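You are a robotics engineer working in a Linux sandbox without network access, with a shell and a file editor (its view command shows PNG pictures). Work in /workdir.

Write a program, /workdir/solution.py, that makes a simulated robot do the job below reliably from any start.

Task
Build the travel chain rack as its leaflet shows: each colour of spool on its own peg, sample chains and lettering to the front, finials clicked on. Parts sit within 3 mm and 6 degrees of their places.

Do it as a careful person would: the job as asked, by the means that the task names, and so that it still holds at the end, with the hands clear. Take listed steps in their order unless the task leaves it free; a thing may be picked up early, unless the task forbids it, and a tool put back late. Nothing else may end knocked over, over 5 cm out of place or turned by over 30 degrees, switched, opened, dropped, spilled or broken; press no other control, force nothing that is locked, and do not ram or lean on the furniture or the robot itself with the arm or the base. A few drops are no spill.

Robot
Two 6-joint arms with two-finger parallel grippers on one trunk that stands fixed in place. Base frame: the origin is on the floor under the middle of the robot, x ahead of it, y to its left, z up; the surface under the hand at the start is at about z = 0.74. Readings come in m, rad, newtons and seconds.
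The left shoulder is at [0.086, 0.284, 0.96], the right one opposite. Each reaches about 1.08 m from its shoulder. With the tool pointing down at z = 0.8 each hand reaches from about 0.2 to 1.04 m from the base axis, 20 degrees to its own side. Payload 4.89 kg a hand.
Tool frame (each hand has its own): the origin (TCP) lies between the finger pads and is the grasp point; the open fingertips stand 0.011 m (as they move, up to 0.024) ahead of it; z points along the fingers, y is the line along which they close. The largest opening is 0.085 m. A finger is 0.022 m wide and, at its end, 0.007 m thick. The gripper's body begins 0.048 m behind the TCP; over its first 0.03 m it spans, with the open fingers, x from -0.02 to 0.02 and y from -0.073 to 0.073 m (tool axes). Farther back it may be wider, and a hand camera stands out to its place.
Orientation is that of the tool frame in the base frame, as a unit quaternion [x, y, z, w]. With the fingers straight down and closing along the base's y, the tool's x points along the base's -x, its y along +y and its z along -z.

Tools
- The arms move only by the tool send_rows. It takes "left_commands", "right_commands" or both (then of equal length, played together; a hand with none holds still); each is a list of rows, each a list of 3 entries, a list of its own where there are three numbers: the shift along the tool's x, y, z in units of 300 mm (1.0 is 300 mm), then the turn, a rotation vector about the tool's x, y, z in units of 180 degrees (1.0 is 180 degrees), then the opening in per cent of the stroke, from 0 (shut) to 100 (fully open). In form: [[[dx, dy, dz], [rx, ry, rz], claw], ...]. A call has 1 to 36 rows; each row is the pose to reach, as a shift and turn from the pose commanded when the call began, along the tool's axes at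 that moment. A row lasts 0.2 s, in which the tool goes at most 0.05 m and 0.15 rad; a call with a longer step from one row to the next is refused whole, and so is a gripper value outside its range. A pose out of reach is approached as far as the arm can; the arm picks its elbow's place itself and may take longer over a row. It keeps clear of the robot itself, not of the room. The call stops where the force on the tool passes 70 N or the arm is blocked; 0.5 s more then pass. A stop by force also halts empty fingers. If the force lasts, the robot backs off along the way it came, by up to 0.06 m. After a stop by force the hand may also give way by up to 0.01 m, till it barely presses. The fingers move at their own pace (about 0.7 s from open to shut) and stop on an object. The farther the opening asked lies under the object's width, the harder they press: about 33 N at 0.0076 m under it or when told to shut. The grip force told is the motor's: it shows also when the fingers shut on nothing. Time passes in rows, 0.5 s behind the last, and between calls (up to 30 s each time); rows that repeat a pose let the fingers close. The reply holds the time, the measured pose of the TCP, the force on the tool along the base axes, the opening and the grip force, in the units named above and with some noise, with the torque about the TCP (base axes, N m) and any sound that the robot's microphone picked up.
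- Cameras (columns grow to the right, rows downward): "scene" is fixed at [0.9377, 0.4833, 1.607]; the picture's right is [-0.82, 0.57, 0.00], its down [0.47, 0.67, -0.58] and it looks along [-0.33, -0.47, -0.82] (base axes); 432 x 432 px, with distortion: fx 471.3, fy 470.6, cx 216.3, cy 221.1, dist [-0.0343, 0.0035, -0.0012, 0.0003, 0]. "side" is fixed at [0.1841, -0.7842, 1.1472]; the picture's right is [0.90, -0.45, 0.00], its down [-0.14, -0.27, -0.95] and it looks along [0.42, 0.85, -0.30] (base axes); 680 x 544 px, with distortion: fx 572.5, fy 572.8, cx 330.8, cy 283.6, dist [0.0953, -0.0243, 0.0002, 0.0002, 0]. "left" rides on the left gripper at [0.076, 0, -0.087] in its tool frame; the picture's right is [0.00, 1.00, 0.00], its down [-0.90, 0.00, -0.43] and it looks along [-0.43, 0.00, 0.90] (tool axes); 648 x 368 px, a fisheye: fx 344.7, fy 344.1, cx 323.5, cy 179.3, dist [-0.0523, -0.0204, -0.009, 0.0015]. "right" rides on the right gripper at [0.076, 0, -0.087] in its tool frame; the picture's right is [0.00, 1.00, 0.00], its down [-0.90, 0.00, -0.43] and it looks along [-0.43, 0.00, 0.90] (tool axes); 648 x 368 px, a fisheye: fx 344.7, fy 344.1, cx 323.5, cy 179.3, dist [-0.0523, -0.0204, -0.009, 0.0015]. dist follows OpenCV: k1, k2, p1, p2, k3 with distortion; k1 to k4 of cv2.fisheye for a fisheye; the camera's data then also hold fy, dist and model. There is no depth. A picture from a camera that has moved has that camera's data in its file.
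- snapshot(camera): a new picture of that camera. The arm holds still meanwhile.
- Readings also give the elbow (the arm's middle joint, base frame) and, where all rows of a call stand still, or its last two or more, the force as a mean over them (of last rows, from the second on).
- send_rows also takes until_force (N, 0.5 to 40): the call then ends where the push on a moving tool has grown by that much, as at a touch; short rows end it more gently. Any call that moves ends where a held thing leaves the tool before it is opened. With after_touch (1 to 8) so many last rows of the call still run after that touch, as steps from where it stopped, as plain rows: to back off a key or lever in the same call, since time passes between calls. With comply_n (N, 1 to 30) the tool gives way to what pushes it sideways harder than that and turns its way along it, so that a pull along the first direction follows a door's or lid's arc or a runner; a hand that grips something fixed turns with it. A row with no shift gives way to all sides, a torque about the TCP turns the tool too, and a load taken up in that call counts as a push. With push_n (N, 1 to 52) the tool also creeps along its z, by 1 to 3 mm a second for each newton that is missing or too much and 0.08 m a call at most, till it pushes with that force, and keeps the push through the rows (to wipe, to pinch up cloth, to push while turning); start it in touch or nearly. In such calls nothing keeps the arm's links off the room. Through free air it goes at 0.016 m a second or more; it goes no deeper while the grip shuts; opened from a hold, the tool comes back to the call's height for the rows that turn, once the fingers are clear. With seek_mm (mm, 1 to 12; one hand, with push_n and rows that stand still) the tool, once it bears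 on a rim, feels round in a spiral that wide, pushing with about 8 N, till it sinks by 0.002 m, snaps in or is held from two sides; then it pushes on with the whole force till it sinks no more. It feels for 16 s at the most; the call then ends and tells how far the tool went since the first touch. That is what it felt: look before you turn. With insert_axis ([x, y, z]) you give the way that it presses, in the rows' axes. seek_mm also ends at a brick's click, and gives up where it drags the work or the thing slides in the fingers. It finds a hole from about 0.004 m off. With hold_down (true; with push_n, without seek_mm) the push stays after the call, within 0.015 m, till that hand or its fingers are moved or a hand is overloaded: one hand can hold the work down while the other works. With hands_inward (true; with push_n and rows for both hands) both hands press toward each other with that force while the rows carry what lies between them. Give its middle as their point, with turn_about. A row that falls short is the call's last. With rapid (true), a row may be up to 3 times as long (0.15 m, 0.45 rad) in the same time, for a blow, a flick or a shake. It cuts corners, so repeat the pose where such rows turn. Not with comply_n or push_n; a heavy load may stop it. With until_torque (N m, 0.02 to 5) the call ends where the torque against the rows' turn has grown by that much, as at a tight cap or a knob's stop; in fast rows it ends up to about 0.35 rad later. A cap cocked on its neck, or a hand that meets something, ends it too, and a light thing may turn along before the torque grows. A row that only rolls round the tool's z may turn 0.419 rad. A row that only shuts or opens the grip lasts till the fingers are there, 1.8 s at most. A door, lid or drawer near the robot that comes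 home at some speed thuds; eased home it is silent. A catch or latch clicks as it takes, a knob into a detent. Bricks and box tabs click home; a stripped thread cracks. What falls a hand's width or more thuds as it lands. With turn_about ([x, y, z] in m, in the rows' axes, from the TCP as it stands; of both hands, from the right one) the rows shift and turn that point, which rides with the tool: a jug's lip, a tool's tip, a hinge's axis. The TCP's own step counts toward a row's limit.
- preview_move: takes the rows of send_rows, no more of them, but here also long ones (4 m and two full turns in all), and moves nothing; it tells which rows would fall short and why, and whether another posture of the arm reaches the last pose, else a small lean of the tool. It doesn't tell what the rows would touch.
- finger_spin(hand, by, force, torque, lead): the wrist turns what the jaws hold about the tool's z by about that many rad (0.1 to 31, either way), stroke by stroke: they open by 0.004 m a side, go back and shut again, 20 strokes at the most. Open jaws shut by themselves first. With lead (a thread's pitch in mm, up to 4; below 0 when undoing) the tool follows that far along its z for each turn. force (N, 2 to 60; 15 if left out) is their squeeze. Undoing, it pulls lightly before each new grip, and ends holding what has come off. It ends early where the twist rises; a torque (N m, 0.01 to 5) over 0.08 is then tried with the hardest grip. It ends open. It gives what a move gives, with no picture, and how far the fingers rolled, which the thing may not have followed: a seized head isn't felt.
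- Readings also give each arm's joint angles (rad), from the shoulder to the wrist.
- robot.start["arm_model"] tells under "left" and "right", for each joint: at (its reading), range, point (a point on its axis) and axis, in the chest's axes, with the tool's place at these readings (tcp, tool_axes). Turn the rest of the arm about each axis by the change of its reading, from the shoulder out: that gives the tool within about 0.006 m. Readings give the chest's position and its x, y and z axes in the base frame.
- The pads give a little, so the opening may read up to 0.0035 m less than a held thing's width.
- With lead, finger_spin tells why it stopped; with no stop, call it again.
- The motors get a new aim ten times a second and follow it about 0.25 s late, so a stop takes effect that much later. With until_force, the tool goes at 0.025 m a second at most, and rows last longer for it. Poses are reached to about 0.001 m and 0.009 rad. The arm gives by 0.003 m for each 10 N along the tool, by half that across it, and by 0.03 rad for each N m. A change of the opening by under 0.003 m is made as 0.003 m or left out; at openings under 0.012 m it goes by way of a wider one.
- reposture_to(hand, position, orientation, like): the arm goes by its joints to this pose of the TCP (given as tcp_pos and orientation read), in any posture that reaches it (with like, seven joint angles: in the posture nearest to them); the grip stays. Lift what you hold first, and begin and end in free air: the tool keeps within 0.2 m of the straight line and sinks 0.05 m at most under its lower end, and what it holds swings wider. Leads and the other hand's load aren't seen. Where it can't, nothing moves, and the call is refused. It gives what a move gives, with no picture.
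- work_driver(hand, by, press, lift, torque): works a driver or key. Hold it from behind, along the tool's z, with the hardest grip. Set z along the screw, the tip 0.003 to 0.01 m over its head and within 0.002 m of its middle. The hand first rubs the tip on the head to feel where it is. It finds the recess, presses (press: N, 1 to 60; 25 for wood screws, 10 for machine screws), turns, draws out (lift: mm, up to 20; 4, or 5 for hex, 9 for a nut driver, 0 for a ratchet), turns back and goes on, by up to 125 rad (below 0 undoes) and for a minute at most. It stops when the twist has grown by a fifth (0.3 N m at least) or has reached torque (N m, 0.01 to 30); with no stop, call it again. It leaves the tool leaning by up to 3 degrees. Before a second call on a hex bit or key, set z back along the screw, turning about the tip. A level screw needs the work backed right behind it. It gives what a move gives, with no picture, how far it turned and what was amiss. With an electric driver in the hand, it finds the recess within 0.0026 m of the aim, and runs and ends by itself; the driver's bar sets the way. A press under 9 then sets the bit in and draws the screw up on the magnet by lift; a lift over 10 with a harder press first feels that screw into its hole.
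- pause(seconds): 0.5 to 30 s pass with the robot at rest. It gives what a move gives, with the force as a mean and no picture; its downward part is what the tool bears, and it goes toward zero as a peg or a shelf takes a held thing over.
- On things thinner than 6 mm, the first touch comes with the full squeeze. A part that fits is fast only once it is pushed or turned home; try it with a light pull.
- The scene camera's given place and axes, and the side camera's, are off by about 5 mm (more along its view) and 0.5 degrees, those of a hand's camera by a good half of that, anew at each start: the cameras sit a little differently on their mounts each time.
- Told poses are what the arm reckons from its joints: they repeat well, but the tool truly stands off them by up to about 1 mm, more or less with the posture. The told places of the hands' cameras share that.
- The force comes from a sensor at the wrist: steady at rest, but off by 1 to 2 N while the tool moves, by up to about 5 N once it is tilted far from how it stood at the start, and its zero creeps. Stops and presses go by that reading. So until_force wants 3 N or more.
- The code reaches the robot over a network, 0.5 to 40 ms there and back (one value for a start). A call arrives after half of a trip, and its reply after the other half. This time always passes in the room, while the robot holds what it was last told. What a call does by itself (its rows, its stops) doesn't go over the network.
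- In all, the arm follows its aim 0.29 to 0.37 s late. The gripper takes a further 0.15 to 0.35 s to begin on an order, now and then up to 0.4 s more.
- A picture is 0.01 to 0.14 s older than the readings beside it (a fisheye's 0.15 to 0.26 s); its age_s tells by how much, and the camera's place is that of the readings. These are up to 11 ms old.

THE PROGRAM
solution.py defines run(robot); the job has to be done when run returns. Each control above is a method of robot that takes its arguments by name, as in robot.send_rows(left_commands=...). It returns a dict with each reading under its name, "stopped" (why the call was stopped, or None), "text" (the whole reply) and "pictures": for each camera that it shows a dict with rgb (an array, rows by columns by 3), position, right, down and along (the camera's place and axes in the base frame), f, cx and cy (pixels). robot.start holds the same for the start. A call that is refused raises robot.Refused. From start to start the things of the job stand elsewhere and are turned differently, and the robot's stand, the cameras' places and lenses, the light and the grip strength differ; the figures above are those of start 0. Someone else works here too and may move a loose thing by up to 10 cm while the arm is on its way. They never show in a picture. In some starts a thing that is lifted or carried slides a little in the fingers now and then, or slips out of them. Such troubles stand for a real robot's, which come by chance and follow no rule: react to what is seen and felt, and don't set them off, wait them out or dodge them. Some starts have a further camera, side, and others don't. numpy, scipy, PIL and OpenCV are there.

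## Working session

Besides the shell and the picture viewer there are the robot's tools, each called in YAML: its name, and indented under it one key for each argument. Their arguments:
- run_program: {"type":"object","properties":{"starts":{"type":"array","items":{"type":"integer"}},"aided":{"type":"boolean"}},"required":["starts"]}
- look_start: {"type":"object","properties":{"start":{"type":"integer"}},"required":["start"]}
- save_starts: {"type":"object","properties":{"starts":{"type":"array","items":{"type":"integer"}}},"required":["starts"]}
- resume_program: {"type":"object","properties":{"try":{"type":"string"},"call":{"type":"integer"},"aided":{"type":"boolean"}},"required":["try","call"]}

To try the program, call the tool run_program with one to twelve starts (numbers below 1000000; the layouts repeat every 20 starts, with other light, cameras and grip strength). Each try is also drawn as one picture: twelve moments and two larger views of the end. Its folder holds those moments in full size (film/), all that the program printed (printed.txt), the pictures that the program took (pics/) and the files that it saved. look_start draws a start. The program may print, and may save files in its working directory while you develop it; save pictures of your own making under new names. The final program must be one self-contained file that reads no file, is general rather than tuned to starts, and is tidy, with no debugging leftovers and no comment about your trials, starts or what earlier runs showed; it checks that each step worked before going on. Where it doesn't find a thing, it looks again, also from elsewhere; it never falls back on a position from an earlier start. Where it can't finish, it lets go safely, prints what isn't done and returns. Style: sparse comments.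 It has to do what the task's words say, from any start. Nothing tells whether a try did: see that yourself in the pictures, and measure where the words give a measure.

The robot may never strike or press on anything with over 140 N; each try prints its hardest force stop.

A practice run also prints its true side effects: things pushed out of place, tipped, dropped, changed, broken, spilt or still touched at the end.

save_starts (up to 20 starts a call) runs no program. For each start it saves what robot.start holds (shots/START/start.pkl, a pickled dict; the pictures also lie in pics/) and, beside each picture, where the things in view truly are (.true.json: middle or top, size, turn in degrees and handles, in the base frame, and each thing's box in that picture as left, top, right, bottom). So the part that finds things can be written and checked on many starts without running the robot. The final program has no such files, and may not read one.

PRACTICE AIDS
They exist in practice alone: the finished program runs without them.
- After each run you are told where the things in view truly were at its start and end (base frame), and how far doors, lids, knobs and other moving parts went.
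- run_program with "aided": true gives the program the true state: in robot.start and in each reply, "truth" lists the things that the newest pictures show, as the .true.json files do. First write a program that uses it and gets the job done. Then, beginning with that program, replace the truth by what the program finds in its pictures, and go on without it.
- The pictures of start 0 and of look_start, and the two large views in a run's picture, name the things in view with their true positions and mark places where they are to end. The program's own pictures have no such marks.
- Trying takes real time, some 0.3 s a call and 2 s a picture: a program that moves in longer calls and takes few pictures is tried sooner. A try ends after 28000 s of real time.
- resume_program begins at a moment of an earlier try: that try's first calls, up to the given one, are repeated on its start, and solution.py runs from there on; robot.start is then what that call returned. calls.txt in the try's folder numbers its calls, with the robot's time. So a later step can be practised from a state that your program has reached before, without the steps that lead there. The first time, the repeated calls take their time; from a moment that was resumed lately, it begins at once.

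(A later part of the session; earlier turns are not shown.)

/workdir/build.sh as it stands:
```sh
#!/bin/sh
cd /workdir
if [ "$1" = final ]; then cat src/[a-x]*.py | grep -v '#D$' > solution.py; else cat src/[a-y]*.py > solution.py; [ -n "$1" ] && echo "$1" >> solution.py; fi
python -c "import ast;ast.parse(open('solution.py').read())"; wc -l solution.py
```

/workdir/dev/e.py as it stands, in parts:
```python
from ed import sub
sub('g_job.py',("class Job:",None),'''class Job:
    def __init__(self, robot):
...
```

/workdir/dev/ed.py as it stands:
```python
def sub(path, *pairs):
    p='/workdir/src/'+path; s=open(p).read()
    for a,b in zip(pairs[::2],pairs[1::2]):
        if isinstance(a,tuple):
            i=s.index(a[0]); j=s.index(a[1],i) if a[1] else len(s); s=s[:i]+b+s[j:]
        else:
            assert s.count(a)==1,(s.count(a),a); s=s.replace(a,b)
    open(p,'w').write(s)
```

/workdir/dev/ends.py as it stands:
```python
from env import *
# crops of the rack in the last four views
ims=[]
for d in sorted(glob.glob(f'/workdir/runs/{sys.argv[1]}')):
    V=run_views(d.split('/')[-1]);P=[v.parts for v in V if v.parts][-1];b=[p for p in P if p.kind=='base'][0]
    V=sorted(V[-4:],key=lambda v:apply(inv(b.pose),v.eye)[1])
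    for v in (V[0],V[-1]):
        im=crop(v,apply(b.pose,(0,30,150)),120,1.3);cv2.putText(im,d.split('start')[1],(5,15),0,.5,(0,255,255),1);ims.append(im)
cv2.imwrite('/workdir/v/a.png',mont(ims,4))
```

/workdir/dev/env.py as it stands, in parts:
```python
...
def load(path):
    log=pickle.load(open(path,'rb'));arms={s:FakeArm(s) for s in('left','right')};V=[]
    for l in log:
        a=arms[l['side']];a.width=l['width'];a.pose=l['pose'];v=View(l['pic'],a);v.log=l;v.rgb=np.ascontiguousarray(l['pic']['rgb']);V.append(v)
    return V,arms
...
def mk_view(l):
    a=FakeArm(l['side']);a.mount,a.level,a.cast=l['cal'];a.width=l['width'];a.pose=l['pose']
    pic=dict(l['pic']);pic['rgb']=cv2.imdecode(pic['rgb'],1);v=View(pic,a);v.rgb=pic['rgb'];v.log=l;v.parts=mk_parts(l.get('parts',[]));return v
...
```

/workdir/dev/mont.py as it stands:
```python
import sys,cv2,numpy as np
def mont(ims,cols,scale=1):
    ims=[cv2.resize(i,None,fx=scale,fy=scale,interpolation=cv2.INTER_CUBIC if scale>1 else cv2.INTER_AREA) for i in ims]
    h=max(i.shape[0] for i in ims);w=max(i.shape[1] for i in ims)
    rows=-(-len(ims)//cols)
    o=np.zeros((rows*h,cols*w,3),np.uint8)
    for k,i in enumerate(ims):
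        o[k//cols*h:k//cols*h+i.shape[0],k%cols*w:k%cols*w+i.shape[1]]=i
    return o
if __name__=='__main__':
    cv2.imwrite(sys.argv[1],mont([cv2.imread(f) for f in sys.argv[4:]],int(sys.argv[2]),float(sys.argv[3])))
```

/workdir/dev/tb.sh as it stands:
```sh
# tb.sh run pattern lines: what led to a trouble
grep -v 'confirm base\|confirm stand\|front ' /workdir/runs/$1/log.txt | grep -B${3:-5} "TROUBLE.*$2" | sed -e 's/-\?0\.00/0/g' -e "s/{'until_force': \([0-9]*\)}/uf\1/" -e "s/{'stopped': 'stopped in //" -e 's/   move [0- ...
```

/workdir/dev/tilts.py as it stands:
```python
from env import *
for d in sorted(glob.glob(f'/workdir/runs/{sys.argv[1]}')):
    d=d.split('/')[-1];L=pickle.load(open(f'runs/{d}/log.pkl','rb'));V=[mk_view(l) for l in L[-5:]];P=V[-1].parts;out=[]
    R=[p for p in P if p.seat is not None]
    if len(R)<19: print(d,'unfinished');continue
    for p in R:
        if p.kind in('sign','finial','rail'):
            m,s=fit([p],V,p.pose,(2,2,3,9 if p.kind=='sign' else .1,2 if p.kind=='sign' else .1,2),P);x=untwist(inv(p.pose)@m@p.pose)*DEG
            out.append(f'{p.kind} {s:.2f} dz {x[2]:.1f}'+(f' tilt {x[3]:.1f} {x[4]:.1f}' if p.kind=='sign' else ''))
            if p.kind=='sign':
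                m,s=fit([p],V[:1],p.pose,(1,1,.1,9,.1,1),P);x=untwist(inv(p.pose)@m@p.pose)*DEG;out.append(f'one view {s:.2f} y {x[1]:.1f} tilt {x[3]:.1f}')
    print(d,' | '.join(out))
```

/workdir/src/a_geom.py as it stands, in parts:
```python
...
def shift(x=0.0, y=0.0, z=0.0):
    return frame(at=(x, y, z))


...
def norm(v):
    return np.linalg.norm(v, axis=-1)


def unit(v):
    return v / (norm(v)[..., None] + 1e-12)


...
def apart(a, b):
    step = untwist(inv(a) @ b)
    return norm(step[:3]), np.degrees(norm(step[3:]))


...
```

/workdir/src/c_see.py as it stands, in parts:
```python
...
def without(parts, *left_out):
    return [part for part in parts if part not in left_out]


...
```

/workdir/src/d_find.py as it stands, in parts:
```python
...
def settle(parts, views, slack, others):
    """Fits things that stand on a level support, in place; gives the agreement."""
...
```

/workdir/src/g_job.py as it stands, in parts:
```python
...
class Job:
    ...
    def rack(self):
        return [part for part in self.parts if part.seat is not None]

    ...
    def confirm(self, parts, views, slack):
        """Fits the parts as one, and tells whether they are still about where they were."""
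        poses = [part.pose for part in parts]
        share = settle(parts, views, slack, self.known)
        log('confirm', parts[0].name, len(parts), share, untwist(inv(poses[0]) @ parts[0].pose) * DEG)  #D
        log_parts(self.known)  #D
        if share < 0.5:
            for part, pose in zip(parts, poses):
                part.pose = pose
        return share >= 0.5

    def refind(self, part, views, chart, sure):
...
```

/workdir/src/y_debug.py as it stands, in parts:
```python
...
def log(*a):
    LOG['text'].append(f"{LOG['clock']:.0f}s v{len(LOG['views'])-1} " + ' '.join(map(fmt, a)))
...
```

View /workdir/v/a.png

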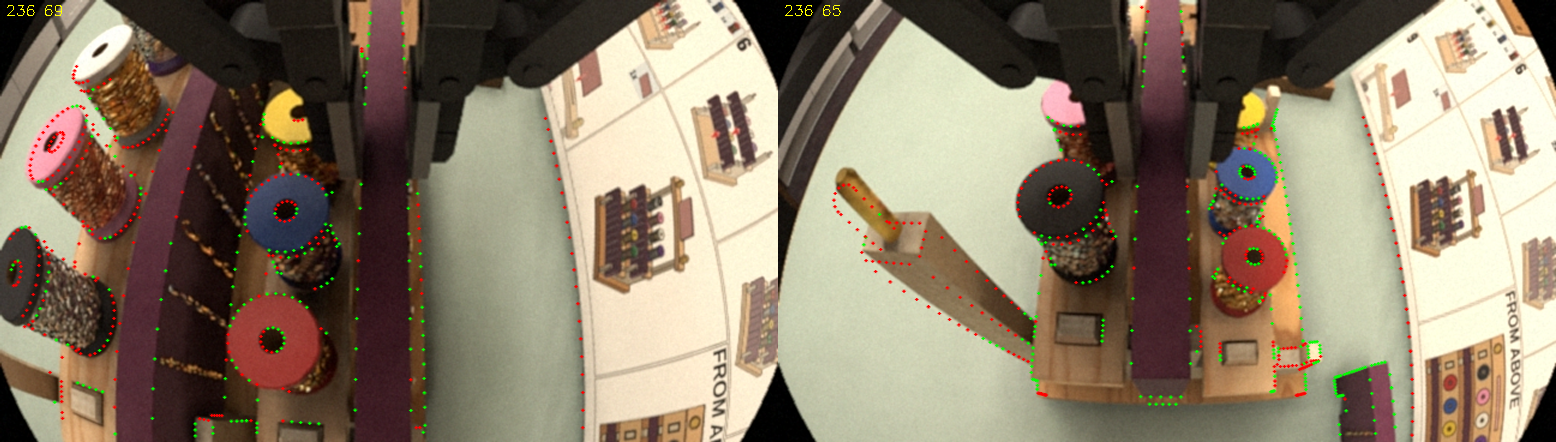

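View /workdir/v/b.png

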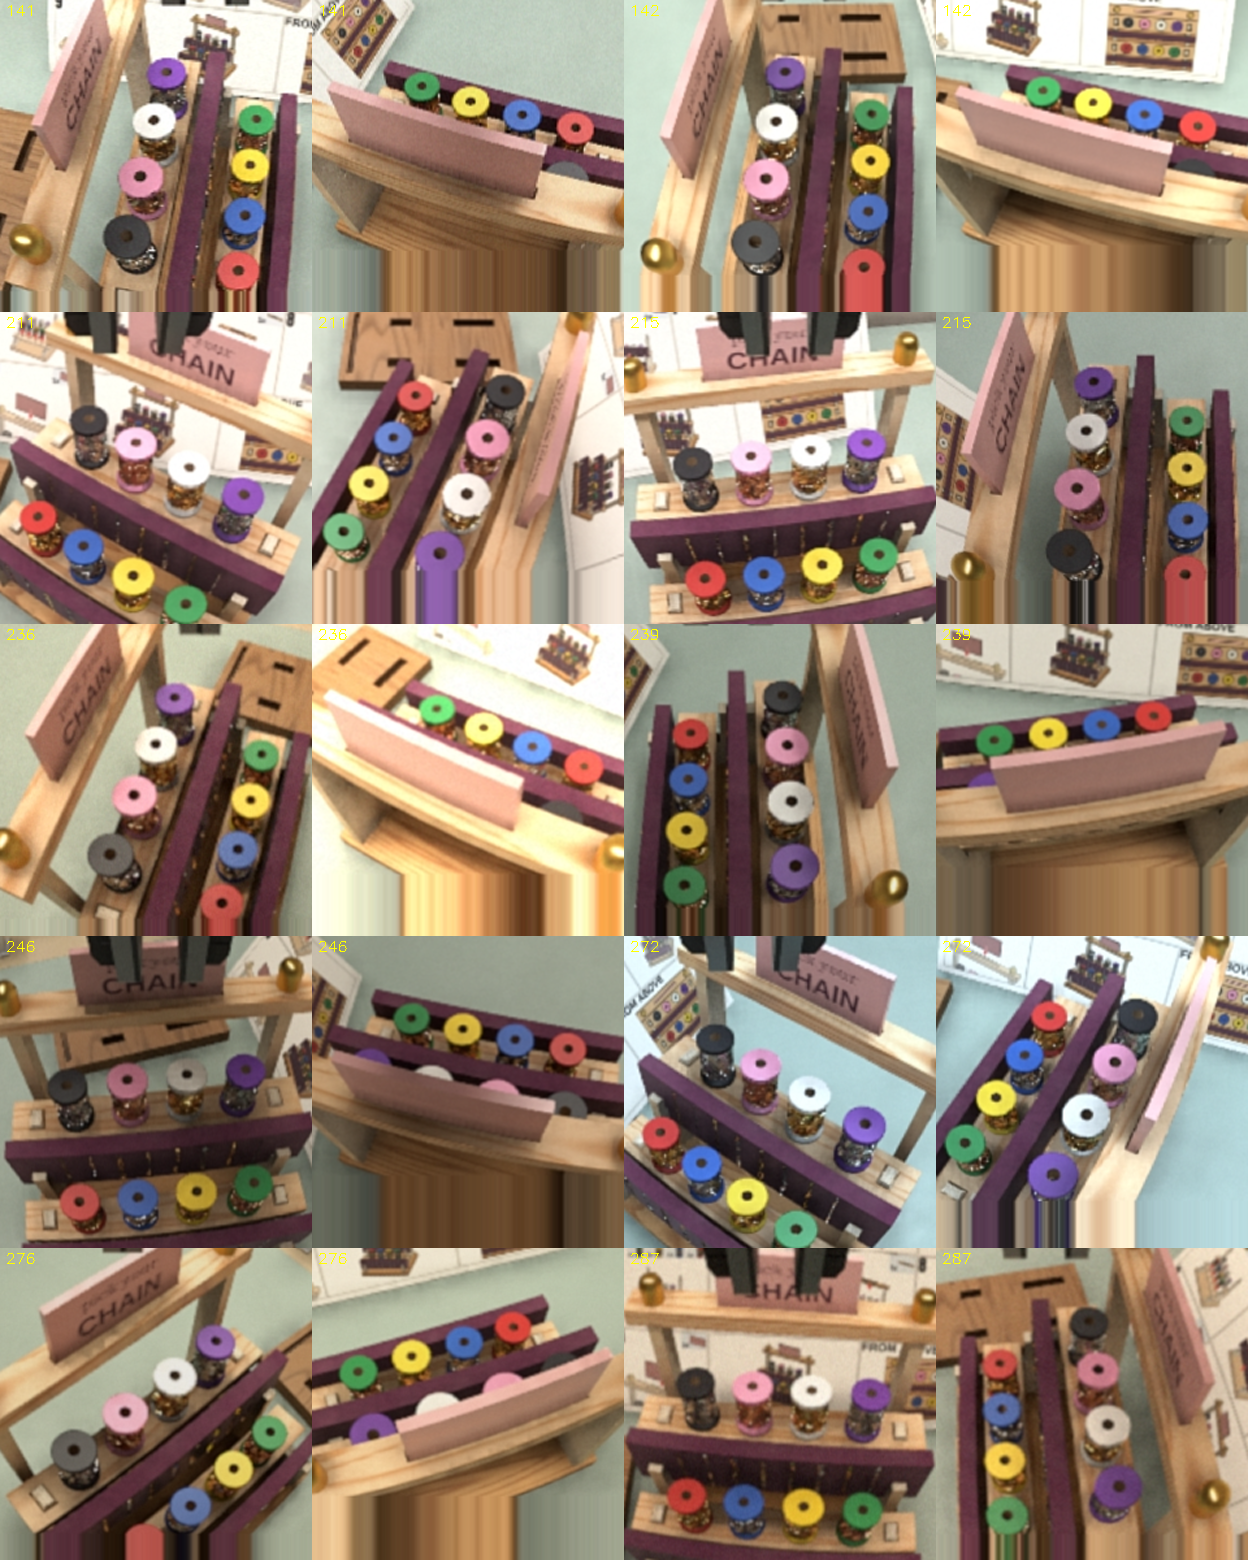

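```bash
cd /workdir/dev && export OMP_NUM_THREADS=1 && grep -c "rack has been" ../runs/0*/log.txt | grep -v ':0'; cat > mv.py <<'EOF'
from env import *
rng=np.random.default_rng(0);R=[]
for d in ('026_start236','026_start239','026_start246'):
    L=pickle.load(open(f'/workdir/runs/{d}/log.pkl','rb'))
    for t in open(f'/workdir/runs/{d}/log.txt'):
        if 'confirm base' in t:
            v=mk_view(L[int(t.split()[1][1:])]);rack=[p for p in v.parts if p.seat is not None];o=without(v.parts,*rack)
            m=shift(*unit(np.r_[rng.normal(size=2),0])*rng.uniform(12,70))
            for p in rack: p.pose=m@p.pose
            a=rack[0].middle;s=settle(rack,[v],5,o);R.append((s,norm(rack[0].middle-a)))
R=np.array(R);print(len(R),np.percentile(R[:,0],[50,90,97,100]),(R[:,1]<2.5).mean(),((R[:,0]>.33)&(R[:,1]<2.5)).mean())
EOF
python mv.py
```

```text
../runs/015_start135/log.txt:8
../runs/017_start135/log.txt:18
../runs/026_start236/log.txt:1
123 [0.23 0.36 0.48 0.78] 0.17073170731707318 0.016260162601626018
```

```bash
cd /workdir/dev && python - <<'EOF'
from ed import sub
sub('g_job.py',"""        if share < 0.5:
            for part, pose in zip(parts, poses):
                part.pose = pose
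        return share >= 0.5
""","""        # the rack's parts have play, so that together they fit less well than one alone
        there = share >= (0.35 if len(parts) > 1 and apart(poses[0], parts[0].pose)[0] < 2.5 else 0.5)
        if not there:
            for part, pose in zip(parts, poses):
                part.pose = pose
        return there
""")
EOF
cd ..; ./build.sh
```

```text
1986 solution.py
```

run_program:
  starts: [150,151,152,153,154,155,156,157,158,159]

```text
start 150: the program ran to its end; ended at 881 s after 410 calls; force stops 0; side effects: none; picture: runs/027_start150/film.png
truly, at the start (base frame, m): travel rack base middle [0.637, 0.105, 0.75], turned -82.0 degrees; stepped plywood cheek middle [0.689, 0.345, 0.849], turned -83.0 degrees; stepped plywood cheek middle [0.697, 0.285, 0.849], turned -83.0 degrees; peg shelf middle [0.381, -0.14, 0.758], turned 132.0 degrees; velvet sample bar middle [0.673, -0.2, 0.766], turned -91.0 degrees; peg shelf middle [0.566, -0.192, 0.758], turned -85.0 degrees; velvet sample bar middle [0.776, -0.11, 0.766], turned 88.0 degrees; red painted spool middle [0.48, 0.117, 0.762], turned 102.0 degrees; blue painted spool middle [0.403, 0.313, 0.762], turned 97.0 degrees; yellow painted spool middle [0.442, 0.016, 0.762], turned 70.0 degrees; green painted spool middle [0.418, 0.242, 0.762], turned 105.0 degrees; black painted spool middle [0.518, 0.296, 0.762], turned 100.0 degrees; pink painted spool middle [0.501, 0.003, 0.762], turned 62.0 degrees; white painted spool middle [0.456, 0.331, 0.762], turned -59.0 degrees; purple painted spool middle [0.453, 0.188, 0.762], turned -145.0 degrees; grooved top rail middle [0.626, -0.15, 0.747], turned -88.0 degrees
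truly, at the end (base frame, m): travel rack base middle [0.637, 0.106, 0.75], turned -82.0 degrees; stepped plywood cheek middle [0.624, 0.195, 0.851], turned -82.0 degrees; stepped plywood cheek middle [0.651, 0.017, 0.851], turned -82.0 degrees; peg shelf middle [0.607, 0.102, 0.819], turned 99.0 degrees; velvet sample bar middle [0.577, 0.097, 0.799], turned -81.0 degrees; peg shelf middle [0.672, 0.111, 0.864], turned -81.0 degrees; velvet sample bar middle [0.642, 0.107, 0.844], turned -81.0 degrees; red painted spool middle [0.599, 0.161, 0.833], turned 121.0 degrees; blue painted spool middle [0.604, 0.122, 0.833], turned 121.0 degrees; yellow painted spool middle [0.611, 0.082, 0.833], turned 145.0 degrees; green painted spool middle [0.616, 0.042, 0.833], turned 167.0 degrees; black painted spool middle [0.664, 0.17, 0.878], turned 139.0 degrees; pink painted spool middle [0.67, 0.131, 0.878], turned 80.0 degrees; white painted spool middle [0.675, 0.091, 0.878], turned -121.0 degrees; purple painted spool middle [0.681, 0.052, 0.878], turned -165.0 degrees; grooved top rail middle [0.702, 0.116, 0.938], turned -81.0 degrees
the cheek does not go onto its seat; trying again
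the shelf slipped out; trying again
the blue spool has been moved; trying again

start 151: the program ran to its end; ended at 754 s after 348 calls; force stops 0; side effects: none; picture: runs/027_start151/film.png
truly, at the start (base frame, m): travel rack base middle [0.737, 0.12, 0.75], turned -112.0 degrees; stepped plywood cheek middle [0.76, 0.355, 0.849], turned -89.0 degrees; stepped plywood cheek middle [0.761, 0.295, 0.849], turned -89.0 degrees; peg shelf middle [0.365, -0.114, 0.758], turned -79.0 degrees; velvet sample bar middle [0.766, -0.145, 0.766], turned -86.0 degrees; peg shelf middle [0.58, -0.147, 0.758], turned -99.0 degrees; velvet sample bar middle [0.834, -0.152, 0.766], turned -88.0 degrees; red painted spool middle [0.568, 0.129, 0.762], turned 67.0 degrees; blue painted spool middle [0.491, 0.301, 0.762], turned 69.0 degrees; yellow painted spool middle [0.499, 0.099, 0.762], turned 58.0 degrees; green painted spool middle [0.506, 0.185, 0.762], turned 83.0 degrees; black painted spool middle [0.563, 0.274, 0.762], turned 62.0 degrees; pink painted spool middle [0.545, 0.027, 0.762], turned 3.0 degrees; white painted spool middle [0.476, 0.38, 0.762], turned -158.0 degrees; purple painted spool middle [0.583, 0.217, 0.762], turned -18.0 degrees; grooved top rail middle [0.674, -0.189, 0.747], turned -100.0 degrees
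truly, at the end (base frame, m): travel rack base middle [0.737, 0.12, 0.75], turned -112.0 degrees; stepped plywood cheek middle [0.771, 0.203, 0.851], turned -112.0 degrees; stepped plywood cheek middle [0.703, 0.036, 0.851], turned -112.0 degrees; peg shelf middle [0.709, 0.131, 0.819], turned 68.0 degrees; velvet sample bar middle [0.681, 0.143, 0.799], turned -113.0 degrees; peg shelf middle [0.77, 0.106, 0.864], turned 68.0 degrees; velvet sample bar middle [0.742, 0.118, 0.844], turned -112.0 degrees; red painted spool middle [0.732, 0.186, 0.833], turned 59.0 degrees; blue painted spool middle [0.717, 0.15, 0.833], turned 91.0 degrees; yellow painted spool middle [0.702, 0.112, 0.833], turned 90.0 degrees; green painted spool middle [0.686, 0.075, 0.833], turned 121.0 degrees; black painted spool middle [0.792, 0.16, 0.878], turned 75.0 degrees; pink painted spool middle [0.778, 0.124, 0.878], turned 71.0 degrees; white painted spool middle [0.762, 0.087, 0.878], turned -134.0 degrees; purple painted spool middle [0.748, 0.049, 0.878], turned -104.0 degrees; grooved top rail middle [0.799, 0.095, 0.938], turned 67.0 degrees
the rail has been moved; trying again

start 152: the program ran to its end; ended at 832 s after 371 calls; force stops 0; side effects: none; picture: runs/027_start152/film.png
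truly, at the start (base frame, m): travel rack base middle [0.711, 0.1, 0.75], turned 171.0 degrees; stepped plywood cheek middle [0.758, 0.335, 0.849], turned -85.0 degrees; stepped plywood cheek middle [0.763, 0.276, 0.849], turned -85.0 degrees; peg shelf middle [0.622, -0.185, 0.758], turned -91.0 degrees; velvet sample bar middle [0.757, -0.174, 0.766], turned -101.0 degrees; peg shelf middle [0.488, -0.168, 0.758], turned -135.0 degrees; velvet sample bar middle [0.814, -0.17, 0.766], turned -89.0 degrees; red painted spool middle [0.518, 0.133, 0.762], turned 99.0 degrees; blue painted spool middle [0.604, 0.261, 0.762], turned 57.0 degrees; yellow painted spool middle [0.531, 0.025, 0.762], turned 85.0 degrees; green painted spool middle [0.442, 0.23, 0.762], turned 111.0 degrees; black painted spool middle [0.537, 0.239, 0.762], turned 66.0 degrees; pink painted spool middle [0.538, 0.071, 0.762], turned 173.0 degrees; white painted spool middle [0.465, 0.317, 0.762], turned 93.0 degrees; purple painted spool middle [0.555, 0.187, 0.762], turned 59.0 degrees; grooved top rail middle [0.678, -0.164, 0.747], turned -94.0 degrees
truly, at the end (base frame, m): travel rack base middle [0.711, 0.1, 0.75], turned 171.0 degrees; stepped plywood cheek middle [0.623, 0.113, 0.851], turned 171.0 degrees; stepped plywood cheek middle [0.8, 0.086, 0.851], turned 171.0 degrees; peg shelf middle [0.706, 0.065, 0.864], turned -9.0 degrees; velvet sample bar middle [0.712, 0.095, 0.844], turned 171.0 degrees; peg shelf middle [0.717, 0.13, 0.819], turned 171.0 degrees; velvet sample bar middle [0.721, 0.16, 0.799], turned 171.0 degrees; red painted spool middle [0.776, 0.12, 0.833], turned 14.0 degrees; blue painted spool middle [0.736, 0.126, 0.833], turned 12.0 degrees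; yellow painted spool middle [0.698, 0.133, 0.833], turned 58.0 degrees; green painted spool middle [0.658, 0.14, 0.833], turned -121.0 degrees; black painted spool middle [0.765, 0.056, 0.878], turned 56.0 degrees; pink painted spool middle [0.725, 0.062, 0.878], turned 119.0 degrees; white painted spool middle [0.686, 0.068, 0.878], turned 69.0 degrees; purple painted spool middle [0.647, 0.074, 0.878], turned 73.0 degrees; grooved top rail middle [0.702, 0.034, 0.938], turned 171.0 degrees
the green spool slipped out; trying again
the finial slipped out; trying again

start 153: the program ran to its end; ended at 673 s after 314 calls; force stops 0; side effects: none; picture: runs/027_start153/film.png
truly, at the start (base frame, m): travel rack base middle [0.718, -0.059, 0.75], turned -90.0 degrees; stepped plywood cheek middle [0.764, 0.194, 0.849], turned -100.0 degrees; stepped plywood cheek middle [0.754, 0.135, 0.849], turned -100.0 degrees; peg shelf middle [0.52, -0.268, 0.758], turned 88.0 degrees; velvet sample bar middle [0.903, -0.401, 0.766], turned 14.0 degrees; peg shelf middle [0.686, -0.306, 0.758], turned -89.0 degrees; velvet sample bar middle [0.902, -0.336, 0.766], turned -3.0 degrees; red painted spool middle [0.554, -0.056, 0.762], turned -103.0 degrees; blue painted spool middle [0.501, 0.149, 0.762], turned 120.0 degrees; yellow painted spool middle [0.595, -0.222, 0.762], turned -168.0 degrees; green painted spool middle [0.587, 0.18, 0.762], turned 96.0 degrees; black painted spool middle [0.544, 0.053, 0.762], turned 89.0 degrees; pink painted spool middle [0.565, -0.121, 0.762], turned -86.0 degrees; white painted spool middle [0.598, 0.266, 0.762], turned 94.0 degrees; purple painted spool middle [0.601, 0.048, 0.762], turned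 58.0 degrees; grooved top rail middle [0.738, -0.295, 0.747], turned -90.0 degrees
truly, at the end (base frame, m): travel rack base middle [0.718, -0.059, 0.75], turned -90.0 degrees; stepped plywood cheek middle [0.717, 0.031, 0.851], turned -90.0 degrees; stepped plywood cheek middle [0.718, -0.149, 0.851], turned -90.0 degrees; peg shelf middle [0.687, -0.059, 0.819], turned 90.0 degrees; velvet sample bar middle [0.657, -0.06, 0.799], turned -90.0 degrees; peg shelf middle [0.753, -0.059, 0.864], turned 90.0 degrees; velvet sample bar middle [0.722, -0.058, 0.844], turned -90.0 degrees; red painted spool middle [0.687, 0.001, 0.833], turned -133.0 degrees; blue painted spool middle [0.687, -0.039, 0.833], turned 21.0 degrees; yellow painted spool middle [0.688, -0.08, 0.833], turned 148.0 degrees; green painted spool middle [0.687, -0.12, 0.833], turned 112.0 degrees; black painted spool middle [0.754, 0.001, 0.878], turned 89.0 degrees; pink painted spool middle [0.753, -0.04, 0.878], turned -41.0 degrees; white painted spool middle [0.754, -0.079, 0.878], turned 84.0 degrees; purple painted spool middle [0.753, -0.119, 0.878], turned -40.0 degrees; grooved top rail middle [0.783, -0.058, 0.938], turned -90.0 degrees

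start 154: the program ran to its end; ended at 684 s after 326 calls; force stops 0; side effects: none; picture: runs/027_start154/film.png
truly, at the start (base frame, m): travel rack base middle [0.803, 0.028, 0.75], turned 1.0 degrees; stepped plywood cheek middle [0.822, 0.256, 0.849], turned -83.0 degrees; stepped plywood cheek middle [0.83, 0.197, 0.849], turned -83.0 degrees; peg shelf middle [0.637, -0.225, 0.758], turned -85.0 degrees; velvet sample bar middle [0.733, -0.214, 0.766], turned -106.0 degrees; peg shelf middle [0.489, -0.07, 0.758], turned 90.0 degrees; velvet sample bar middle [0.902, -0.204, 0.766], turned -98.0 degrees; red painted spool middle [0.603, 0.025, 0.762], turned 103.0 degrees; blue painted spool middle [0.777, 0.328, 0.762], turned 58.0 degrees; yellow painted spool middle [0.614, -0.041, 0.762], turned 110.0 degrees; green painted spool middle [0.56, 0.163, 0.762], turned 40.0 degrees; black painted spool middle [0.648, 0.2, 0.762], turned 176.0 degrees; pink painted spool middle [0.651, 0.024, 0.762], turned 86.0 degrees; white painted spool middle [0.638, 0.299, 0.762], turned 65.0 degrees; purple painted spool middle [0.595, 0.111, 0.762], turned 92.0 degrees; grooved top rail middle [0.832, -0.212, 0.747], turned -85.0 degrees
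truly, at the end (base frame, m): travel rack base middle [0.803, 0.029, 0.75], turned 1.0 degrees; stepped plywood cheek middle [0.713, 0.026, 0.851], turned 1.0 degrees; stepped plywood cheek middle [0.893, 0.031, 0.851], turned 1.0 degrees; peg shelf middle [0.803, -0.002, 0.819], turned 2.0 degrees; velvet sample bar middle [0.803, 0.033, 0.844], turned 1.0 degrees; peg shelf middle [0.802, 0.064, 0.864], turned -179.0 degrees; velvet sample bar middle [0.804, -0.032, 0.799], turned 2.0 degrees; red painted spool middle [0.744, -0.004, 0.833], turned 44.0 degrees; blue painted spool middle [0.783, -0.002, 0.833], turned 26.0 degrees; yellow painted spool middle [0.823, -0.002, 0.833], turned 172.0 degrees; green painted spool middle [0.863, 0.0, 0.833], turned 13.0 degrees; black painted spool middle [0.742, 0.062, 0.878], turned 164.0 degrees; pink painted spool middle [0.782, 0.063, 0.878], turned 72.0 degrees; white painted spool middle [0.821, 0.064, 0.878], turned 52.0 degrees; purple painted spool middle [0.862, 0.065, 0.878], turned 128.0 degrees; grooved top rail middle [0.802, 0.094, 0.938], turned -179.0 degrees
the black spool has been moved; trying again

start 155: the program ran to its end; ended at 705 s after 329 calls; force stops 0; side effects: none; picture: runs/027_start155/film.png
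truly, at the start (base frame, m): travel rack base middle [0.799, -0.1, 0.75], turned -93.0 degrees; stepped plywood cheek middle [0.837, 0.159, 0.849], turned -89.0 degrees; stepped plywood cheek middle [0.839, 0.099, 0.849], turned -89.0 degrees; peg shelf middle [0.623, -0.388, 0.758], turned 116.0 degrees; velvet sample bar middle [0.837, -0.44, 0.766], turned -87.0 degrees; peg shelf middle [0.727, -0.361, 0.758], turned -90.0 degrees; velvet sample bar middle [1.038, -0.394, 0.766], turned 16.0 degrees; red painted spool middle [0.605, -0.061, 0.762], turned 66.0 degrees; blue painted spool middle [0.586, 0.108, 0.762], turned 90.0 degrees; yellow painted spool middle [0.598, -0.184, 0.762], turned 97.0 degrees; green painted spool middle [0.66, 0.133, 0.762], turned 67.0 degrees; black painted spool middle [0.67, 0.064, 0.762], turned 89.0 degrees; pink painted spool middle [0.654, -0.108, 0.762], turned 86.0 degrees; white painted spool middle [0.571, 0.211, 0.762], turned 76.0 degrees; purple painted spool middle [0.59, -0.123, 0.762], turned -97.0 degrees; grooved top rail middle [0.793, -0.386, 0.747], turned -88.0 degrees
truly, at the end (base frame, m): travel rack base middle [0.799, -0.1, 0.75], turned -93.0 degrees; stepped plywood cheek middle [0.804, -0.01, 0.851], turned -94.0 degrees; stepped plywood cheek middle [0.794, -0.19, 0.851], turned -93.0 degrees; peg shelf middle [0.768, -0.098, 0.819], turned -93.0 degrees; velvet sample bar middle [0.803, -0.101, 0.844], turned -93.0 degrees; peg shelf middle [0.834, -0.102, 0.864], turned -93.0 degrees; velvet sample bar middle [0.738, -0.095, 0.799], turned -93.0 degrees; red painted spool middle [0.772, -0.038, 0.833], turned 48.0 degrees; blue painted spool middle [0.77, -0.077, 0.833], turned 20.0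 degrees; yellow painted spool middle [0.767, -0.117, 0.833], turned 32.0 degrees; green painted spool middle [0.764, -0.158, 0.833], turned 78.0 degrees; black painted spool middle [0.837, -0.042, 0.878], turned 95.0 degrees; pink painted spool middle [0.835, -0.082, 0.878], turned 125.0 degrees; white painted spool middle [0.833, -0.122, 0.878], turned 80.0 degrees; purple painted spool middle [0.831, -0.162, 0.878], turned -175.0 degrees; grooved top rail middle [0.864, -0.103, 0.938], turned 87.0 degrees

start 156: the program ran to its end; ended at 728 s after 318 calls; force stops 0; side effects: none; picture: runs/027_start156/film.png
truly, at the start (base frame, m): travel rack base middle [0.791, -0.039, 0.75], turned 92.0 degrees; stepped plywood cheek middle [0.865, 0.204, 0.849], turned -95.0 degrees; stepped plywood cheek middle [0.859, 0.145, 0.849], turned -95.0 degrees; peg shelf middle [0.669, -0.29, 0.758], turned -82.0 degrees; velvet sample bar middle [0.84, -0.29, 0.766], turned -94.0 degrees; peg shelf middle [0.564, -0.269, 0.758], turned -97.0 degrees; velvet sample bar middle [0.921, -0.243, 0.766], turned -84.0 degrees; red painted spool middle [0.65, -0.018, 0.762], turned -60.0 degrees; blue painted spool middle [0.564, 0.132, 0.762], turned 14.0 degrees; yellow painted spool middle [0.63, -0.13, 0.762], turned 86.0 degrees; green painted spool middle [0.688, 0.154, 0.762], turned 97.0 degrees; black painted spool middle [0.583, -0.023, 0.762], turned 120.0 degrees; pink painted spool middle [0.623, -0.079, 0.762], turned 78.0 degrees; white painted spool middle [0.682, 0.292, 0.762], turned 66.0 degrees; purple painted spool middle [0.604, 0.043, 0.762], turned 101.0 degrees; grooved top rail middle [0.746, -0.33, 0.747], turned -90.0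 degrees
truly, at the end (base frame, m): travel rack base middle [0.791, -0.039, 0.75], turned 92.0 degrees; stepped plywood cheek middle [0.788, 0.051, 0.851], turned 92.0 degrees; stepped plywood cheek middle [0.795, -0.129, 0.851], turned 92.0 degrees; peg shelf middle [0.822, -0.037, 0.819], turned 92.0 degrees; velvet sample bar middle [0.787, -0.04, 0.844], turned 92.0 degrees; peg shelf middle [0.757, -0.041, 0.864], turned -88.0 degrees; velvet sample bar middle [0.852, -0.037, 0.799], turned 92.0 degrees; red painted spool middle [0.825, -0.097, 0.833], turned -87.0 degrees; blue painted spool middle [0.823, -0.057, 0.833], turned -50.0 degrees; yellow painted spool middle [0.822, -0.018, 0.833], turned 24.0 degrees; green painted spool middle [0.82, 0.023, 0.833], turned 115.0 degrees; black painted spool middle [0.759, -0.101, 0.878], turned 122.0 degrees; pink painted spool middle [0.758, -0.06, 0.878], turned 85.0 degrees; white painted spool middle [0.757, -0.02, 0.878], turned -96.0 degrees; purple painted spool middle [0.755, 0.019, 0.878], turned 73.0 degrees; grooved top rail middle [0.726, -0.041, 0.938], turned -88.0 degrees

start 157: the program ran to its end; ended at 680 s after 311 calls; force stops 0; side effects: none; picture: runs/027_start157/film.png
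truly, at the start (base frame, m): travel rack base middle [0.654, -0.094, 0.75], turned -97.0 degrees; stepped plywood cheek middle [0.656, 0.129, 0.849], turned -92.0 degrees; stepped plywood cheek middle [0.654, 0.069, 0.849], turned -92.0 degrees; peg shelf middle [0.402, -0.393, 0.758], turned -24.0 degrees; velvet sample bar middle [0.7, -0.356, 0.766], turned -102.0 degrees; peg shelf middle [0.565, -0.381, 0.758], turned -94.0 degrees; velvet sample bar middle [0.768, -0.345, 0.766], turned -90.0 degrees; red painted spool middle [0.496, -0.078, 0.762], turned 96.0 degrees; blue painted spool middle [0.441, 0.171, 0.762], turned 110.0 degrees; yellow painted spool middle [0.433, -0.162, 0.762], turned 95.0 degrees; green painted spool middle [0.407, 0.032, 0.762], turned 69.0 degrees; black painted spool middle [0.46, 0.036, 0.762], turned 71.0 degrees; pink painted spool middle [0.505, -0.194, 0.762], turned 106.0 degrees; white painted spool middle [0.447, 0.227, 0.762], turned 62.0 degrees; purple painted spool middle [0.443, -0.04, 0.762], turned -63.0 degrees; grooved top rail middle [0.642, -0.361, 0.747], turned -90.0 degrees
truly, at the end (base frame, m): travel rack base middle [0.654, -0.094, 0.75], turned -97.0 degrees; stepped plywood cheek middle [0.666, -0.005, 0.851], turned -97.0 degrees; stepped plywood cheek middle [0.643, -0.183, 0.851], turned -98.0 degrees; peg shelf middle [0.623, -0.09, 0.819], turned -98.0 degrees; velvet sample bar middle [0.658, -0.095, 0.844], turned -98.0 degrees; peg shelf middle [0.689, -0.099, 0.864], turned -97.0 degrees; velvet sample bar middle [0.594, -0.086, 0.799], turned -98.0 degrees; red painted spool middle [0.632, -0.031, 0.833], turned 59.0 degrees; blue painted spool middle [0.626, -0.07, 0.833],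 turned 15.0 degrees; yellow painted spool middle [0.621, -0.11, 0.833], turned 117.0 degrees; green painted spool middle [0.615, -0.15, 0.833], turned 61.0 degrees; black painted spool middle [0.698, -0.04, 0.878], turned 63.0 degrees; pink painted spool middle [0.692, -0.08, 0.878], turned 144.0 degrees; white painted spool middle [0.687, -0.119, 0.878], turned 31.0 degrees; purple painted spool middle [0.682, -0.158, 0.878], turned -161.0 degrees; grooved top rail middle [0.72, -0.103, 0.938], turned 82.0 degrees

start 158: the program ran to its end; ended at 659 s after 315 calls; force stops 0; side effects: none; picture: runs/027_start158/film.png
truly, at the start (base frame, m): travel rack base middle [0.695, 0.011, 0.75], turned -94.0 degrees; stepped plywood cheek middle [0.744, 0.236, 0.849], turned -97.0 degrees; stepped plywood cheek middle [0.736, 0.176, 0.849], turned -97.0 degrees; peg shelf middle [0.579, -0.255, 0.758], turned -92.0 degrees; velvet sample bar middle [0.751, -0.276, 0.766], turned -104.0 degrees; peg shelf middle [0.48, -0.27, 0.758], turned 74.0 degrees; velvet sample bar middle [0.817, -0.185, 0.766], turned -93.0 degrees; red painted spool middle [0.541, 0.04, 0.762], turned 88.0 degrees; blue painted spool middle [0.471, 0.261, 0.762], turned 80.0 degrees; yellow painted spool middle [0.491, -0.074, 0.762], turned 40.0 degrees; green painted spool middle [0.455, 0.088, 0.762], turned -158.0 degrees; black painted spool middle [0.576, 0.158, 0.762], turned 97.0 degrees; pink painted spool middle [0.553, -0.026, 0.762], turned 31.0 degrees; white painted spool middle [0.645, 0.363, 0.762], turned 101.0 degrees; purple painted spool middle [0.534, 0.091, 0.762], turned 95.0 degrees; grooved top rail middle [0.682, -0.278, 0.747],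 turned -89.0 degrees
truly, at the end (base frame, m): travel rack base middle [0.695, 0.011, 0.75], turned -94.0 degrees; stepped plywood cheek middle [0.689, -0.079, 0.851], turned -94.0 degrees; stepped plywood cheek middle [0.701, 0.1, 0.851], turned -94.0 degrees; peg shelf middle [0.664, 0.012, 0.819], turned -94.0 degrees; velvet sample bar middle [0.699, 0.011, 0.844], turned -93.0 degrees; peg shelf middle [0.73, 0.008, 0.864], turned 87.0 degrees; velvet sample bar middle [0.634, 0.015, 0.799], turned -94.0 degrees; red painted spool middle [0.668, 0.072, 0.833], turned 109.0 degrees; blue painted spool middle [0.665, 0.033, 0.833], turned 121.0 degrees; yellow painted spool middle [0.663, -0.008, 0.833], turned 110.0 degrees; green painted spool middle [0.661, -0.048, 0.833], turned -86.0 degrees; black painted spool middle [0.733, 0.067, 0.878], turned 139.0 degrees; pink painted spool middle [0.731, 0.028, 0.878], turned 4.0 degrees; white painted spool middle [0.729, -0.012, 0.878], turned 22.0 degrees; purple painted spool middle [0.727, -0.051, 0.878], turned 62.0 degrees; grooved top rail middle [0.76, 0.007, 0.938], turned -94.0 degrees

start 159: the program ran to its end; ended at 684 s after 318 calls; force stops 0; side effects: none; picture: runs/027_start159/film.png
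truly, at the start (base frame, m): travel rack base middle [0.727, 0.062, 0.75], turned 107.0 degrees; stepped plywood cheek middle [0.713, 0.297, 0.849], turned -89.0 degrees; stepped plywood cheek middle [0.715, 0.237, 0.849], turned -89.0 degrees; peg shelf middle [0.564, -0.191, 0.758], turned -95.0 degrees; velvet sample bar middle [0.736, -0.191, 0.766], turned -106.0 degrees; peg shelf middle [0.637, -0.206, 0.758], turned -96.0 degrees; velvet sample bar middle [0.855, -0.287, 0.766], turned 80.0 degrees; red painted spool middle [0.548, 0.075, 0.762], turned 92.0 degrees; blue painted spool middle [0.474, 0.201, 0.762], turned 77.0 degrees; yellow painted spool middle [0.498, 0.022, 0.762], turned 113.0 degrees; green painted spool middle [0.553, 0.269, 0.762], turned 142.0 degrees; black painted spool middle [0.562, 0.184, 0.762], turned 61.0 degrees; pink painted spool middle [0.549, -0.03, 0.762], turned 99.0 degrees; white painted spool middle [0.686, 0.359, 0.762], turned 123.0 degrees; purple painted spool middle [0.484, 0.08, 0.762], turned 96.0 degrees; grooved top rail middle [0.376, -0.137, 0.747], turned -110.0 degrees
truly, at the end (base frame, m): travel rack base middle [0.727, 0.062, 0.75], turned 107.0 degrees; stepped plywood cheek middle [0.754, -0.024, 0.851], turned 108.0 degrees; stepped plywood cheek middle [0.701, 0.148, 0.851], turned 108.0 degrees; peg shelf middle [0.757, 0.072, 0.819], turned -73.0 degrees; velvet sample bar middle [0.785, 0.081, 0.799], turned 107.0 degrees; peg shelf middle [0.694, 0.052, 0.864], turned -73.0 degrees; velvet sample bar middle [0.724, 0.06, 0.844], turned 107.0 degrees; red painted spool middle [0.774, 0.014, 0.833], turned 131.0 degrees; blue painted spool middle [0.762, 0.053, 0.833], turned 64.0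 degrees; yellow painted spool middle [0.751, 0.091, 0.833], turned 116.0 degrees; green painted spool middle [0.74, 0.129, 0.833], turned -155.0 degrees; black painted spool middle [0.712, -0.007, 0.878], turned -13.0 degrees; pink painted spool middle [0.7, 0.032, 0.878], turned 86.0 degrees; white painted spool middle [0.688, 0.07, 0.878], turned 26.0 degrees; purple painted spool middle [0.676, 0.109, 0.878], turned 71.0 degrees; grooved top rail middle [0.665, 0.043, 0.938], turned -73.0 degrees
the purple spool has been moved; trying again
```

```bash
cd /workdir; cat build.sh; wc -l src/*.py; ls runs | tail -15; sh dev/tb.sh 027_start150 'does not go' 30
```

```text
#!/bin/sh
cd /workdir
if [ "$1" = final ]; then cat src/[a-x]*.py | grep -v '#D$' > solution.py; else cat src/[a-y]*.py > solution.py; [ -n "$1" ] && echo "$1" >> solution.py; fi
python -c "import ast;ast.parse(open('solution.py').read())"; wc -l solution.py
  221 src/a_geom.py
  110 src/b_parts.py
  246 src/c_see.py
  298 src/d_find.py
  136 src/d_hunt.py
  116 src/e_arm.py
  279 src/f_plan.py
  488 src/g_job.py
   92 src/y_debug.py
 1986 total
026_start239
026_start246
026_start272
026_start276
026_start287
027_start150
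027_start151
027_start152
027_start153
027_start154
027_start155
027_start156
027_start157
027_start158
027_start159
v15  l 32 [656.9 18.5 865.4] F [0.70 0.10 0.30] w 10.40 uf6 row 13 (left hand): touch'}
v15 inserted [2.4 1.2 0] 30.20 [-0.03 -0.45 30.2] [0.71 0 0.30]
v15  l 2 [657.2 18.7 877.4] F [0.70 0.10 -1.6] w 10.40  
v15  l 36 [650.2 16.8 865.5] F [0.90 0.30 0.50] w 10.40 uf6 row 18 (left hand): touch'}
v15 inserted [-4.8 0 0] 30.30 [0.30 0.04 30.3] [0.93 0.17 0.50]
v15  l 2 [650.2 17.0 876.8] F [0.60 0.10 -1.7] w 10.40  
v15  l 36 [660.0 18.5 866.2] F [0.60 -0.10 0.30] w 10.40 uf6 row 16 (left hand): touch'}
v15 inserted [4.8 0 0] 31.00 [0.64 0.31 31.0] [0.58 -0.19 0.30]
v15  l 2 [659.8 18.5 877.3] F [0.70 0 -1.8] w 10.40  
v15  l 36 [650.8 15.7 865.5] F [0.50 0.30 0] w 10.40 uf6 row 17 (left hand): touch'}
v15 inserted [-3.6 -1.2 0] 30.30 [-0.47 0.06 30.3] [0.54 0.22 0]
v15  l 2 [650.9 15.9 877.2] F [0.70 0.20 -1.8] w 10.40  
v15  l 32 [650.9 17.8 865.7] F [0.70 -0.10 0.20] w 10.40 uf6 row 14 (left hand): touch'}
v15 inserted [-3.6 1.2 0] 30.50 [-0.07 -0.27 30.5] [0.68 -0.20 0.20]
v15  l 2 [650.5 17.7 876.0] F [0.90 -0.30 -1.8] w 10.40  
v15  l 35 [659.0 17.1 872.3] F [1.1 0.30 -1.5] w 10.40 uf6 row 12 (left hand): touch'}
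v15 inserted [3.6 -1.2 0] 37.10 [0.65 0.26 37.1] [1.1 0.14 -1.5]
v15  l 1 [658.9 17.4 877.1] F [0.40 0.30 -1.9] w 10.40  
v15  l 32 [657.5 18.1 865.6] F [0.50 0.20 0.30] w 10.40 uf6 row 13 (left hand): touch'}
v15 inserted [3.6 1.2 0] 30.40 [-0.69 -0.93 30.4] [0.52 0.13 0.30]
v15  l 2 [658.0 18.6 876.8] F [0.30 0.40 -1.7] w 10.40  
v15  l 36 [650.2 16.3 865.1] F [0.70 0.60 0.40] w 10.40 uf6 row 18 (left hand): touch'}
v15 inserted [-4.8 -1.2 0] 29.90 [0.23 0.74 29.9] [0.78 0.49 0.40]
v15  l 2 [650.4 15.6 876.5] F [0.70 0.10 -1.4] w 10.40  
v15  l 32 [649.9 17.4 865.9] F [1.0 0.20 0.80] w 10.40 uf6 row 13 (left hand): touch'}
v15 inserted [-4.8 1.2 0] 30.70 [0.09 -0.53 30.7] [1.0 0.05 0.80]
v15  l 2 [649.7 17.4 876.5] F [0.60 0.20 -1.6] w 10.40  
v15  l 36 [659.9 17.4 871.3] F [1.0 0.20 -1.4] w 10.40 uf6 row 14 (left hand): touch'}
v15 inserted [4.8 -1.2 0] 36.10 [0.38 0.43 36.1] [1.0 0.05 -1.4]
v15  l 2 [659.2 17.1 889.5] F [0.80 0.10 -1.9] w 10.40  
v15 TROUBLE the cheek does not go onto its seat
```

```bash
cd /workdir; export OMP_NUM_THREADS=1; python dev/tilts.py '027_*' 2>&1 | tail -40; cd dev; python ends.py '027_*'; ls -la ../v/a.png v/a.png 2>/dev/null
```

```text
027_start150 sign 0.85 dz 0.1 tilt -0.0 0.1 | one view 0.83 y -0.0 tilt 0.0 | rail 0.92 dz -0.4 | finial 0.95 dz 1.4 | finial 0.94 dz -0.2
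027_start151 sign 0.88 dz 0.7 tilt -0.0 0.1 | one view 0.90 y 0.0 tilt -0.0 | rail 0.95 dz 0.5 | finial 0.90 dz 0.2 | finial 0.98 dz 1.2
027_start152 sign 0.92 dz 0.1 tilt 0.3 0.1 | one view 0.93 y -0.0 tilt -0.0 | rail 0.91 dz -0.1 | finial 0.98 dz -0.6 | finial 0.95 dz -0.2
027_start153 sign 0.87 dz 0.2 tilt -0.1 0.1 | one view 0.82 y -0.0 tilt 0.0 | rail 0.94 dz -0.1 | finial 0.97 dz -0.3 | finial 0.97 dz -0.1
027_start154 sign 0.85 dz 0.4 tilt 0.2 -0.2 | one view 0.97 y 0.0 tilt 0.0 | rail 0.92 dz -0.0 | finial 0.93 dz 0.2 | finial 1.00 dz -0.6
027_start155 sign 0.88 dz 0.1 tilt 0.2 0.2 | one view 0.92 y 0.1 tilt 0.1 | rail 0.94 dz -0.4 | finial 0.95 dz -0.3 | finial 0.97 dz -0.9
027_start156 sign 0.89 dz 0.0 tilt 0.2 -0.0 | one view 0.94 y -0.0 tilt 0.0 | rail 0.96 dz -0.3 | finial 0.94 dz 1.5 | finial 0.98 dz 0.1
027_start157 sign 0.81 dz 0.1 tilt 0.0 0.2 | one view 0.46 y 0.2 tilt -5.7 | rail 0.88 dz -0.3 | finial 0.98 dz 0.6 | finial 0.92 dz -0.4
027_start158 sign 0.85 dz 0.5 tilt 0.6 -0.0 | one view 0.84 y -0.0 tilt -0.0 | rail 0.92 dz 0.2 | finial 0.95 dz -0.3 | finial 0.86 dz -0.1
027_start159 sign 0.96 dz 0.1 tilt 0.0 0.4 | one view 0.85 y -0.0 tilt 0.0 | rail 0.92 dz -0.3 | finial 0.97 dz -0.2 | finial 1.00 dz -0.0
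-rw-r--r-- 1 agent agent 2997203 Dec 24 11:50 ../v/a.png
```

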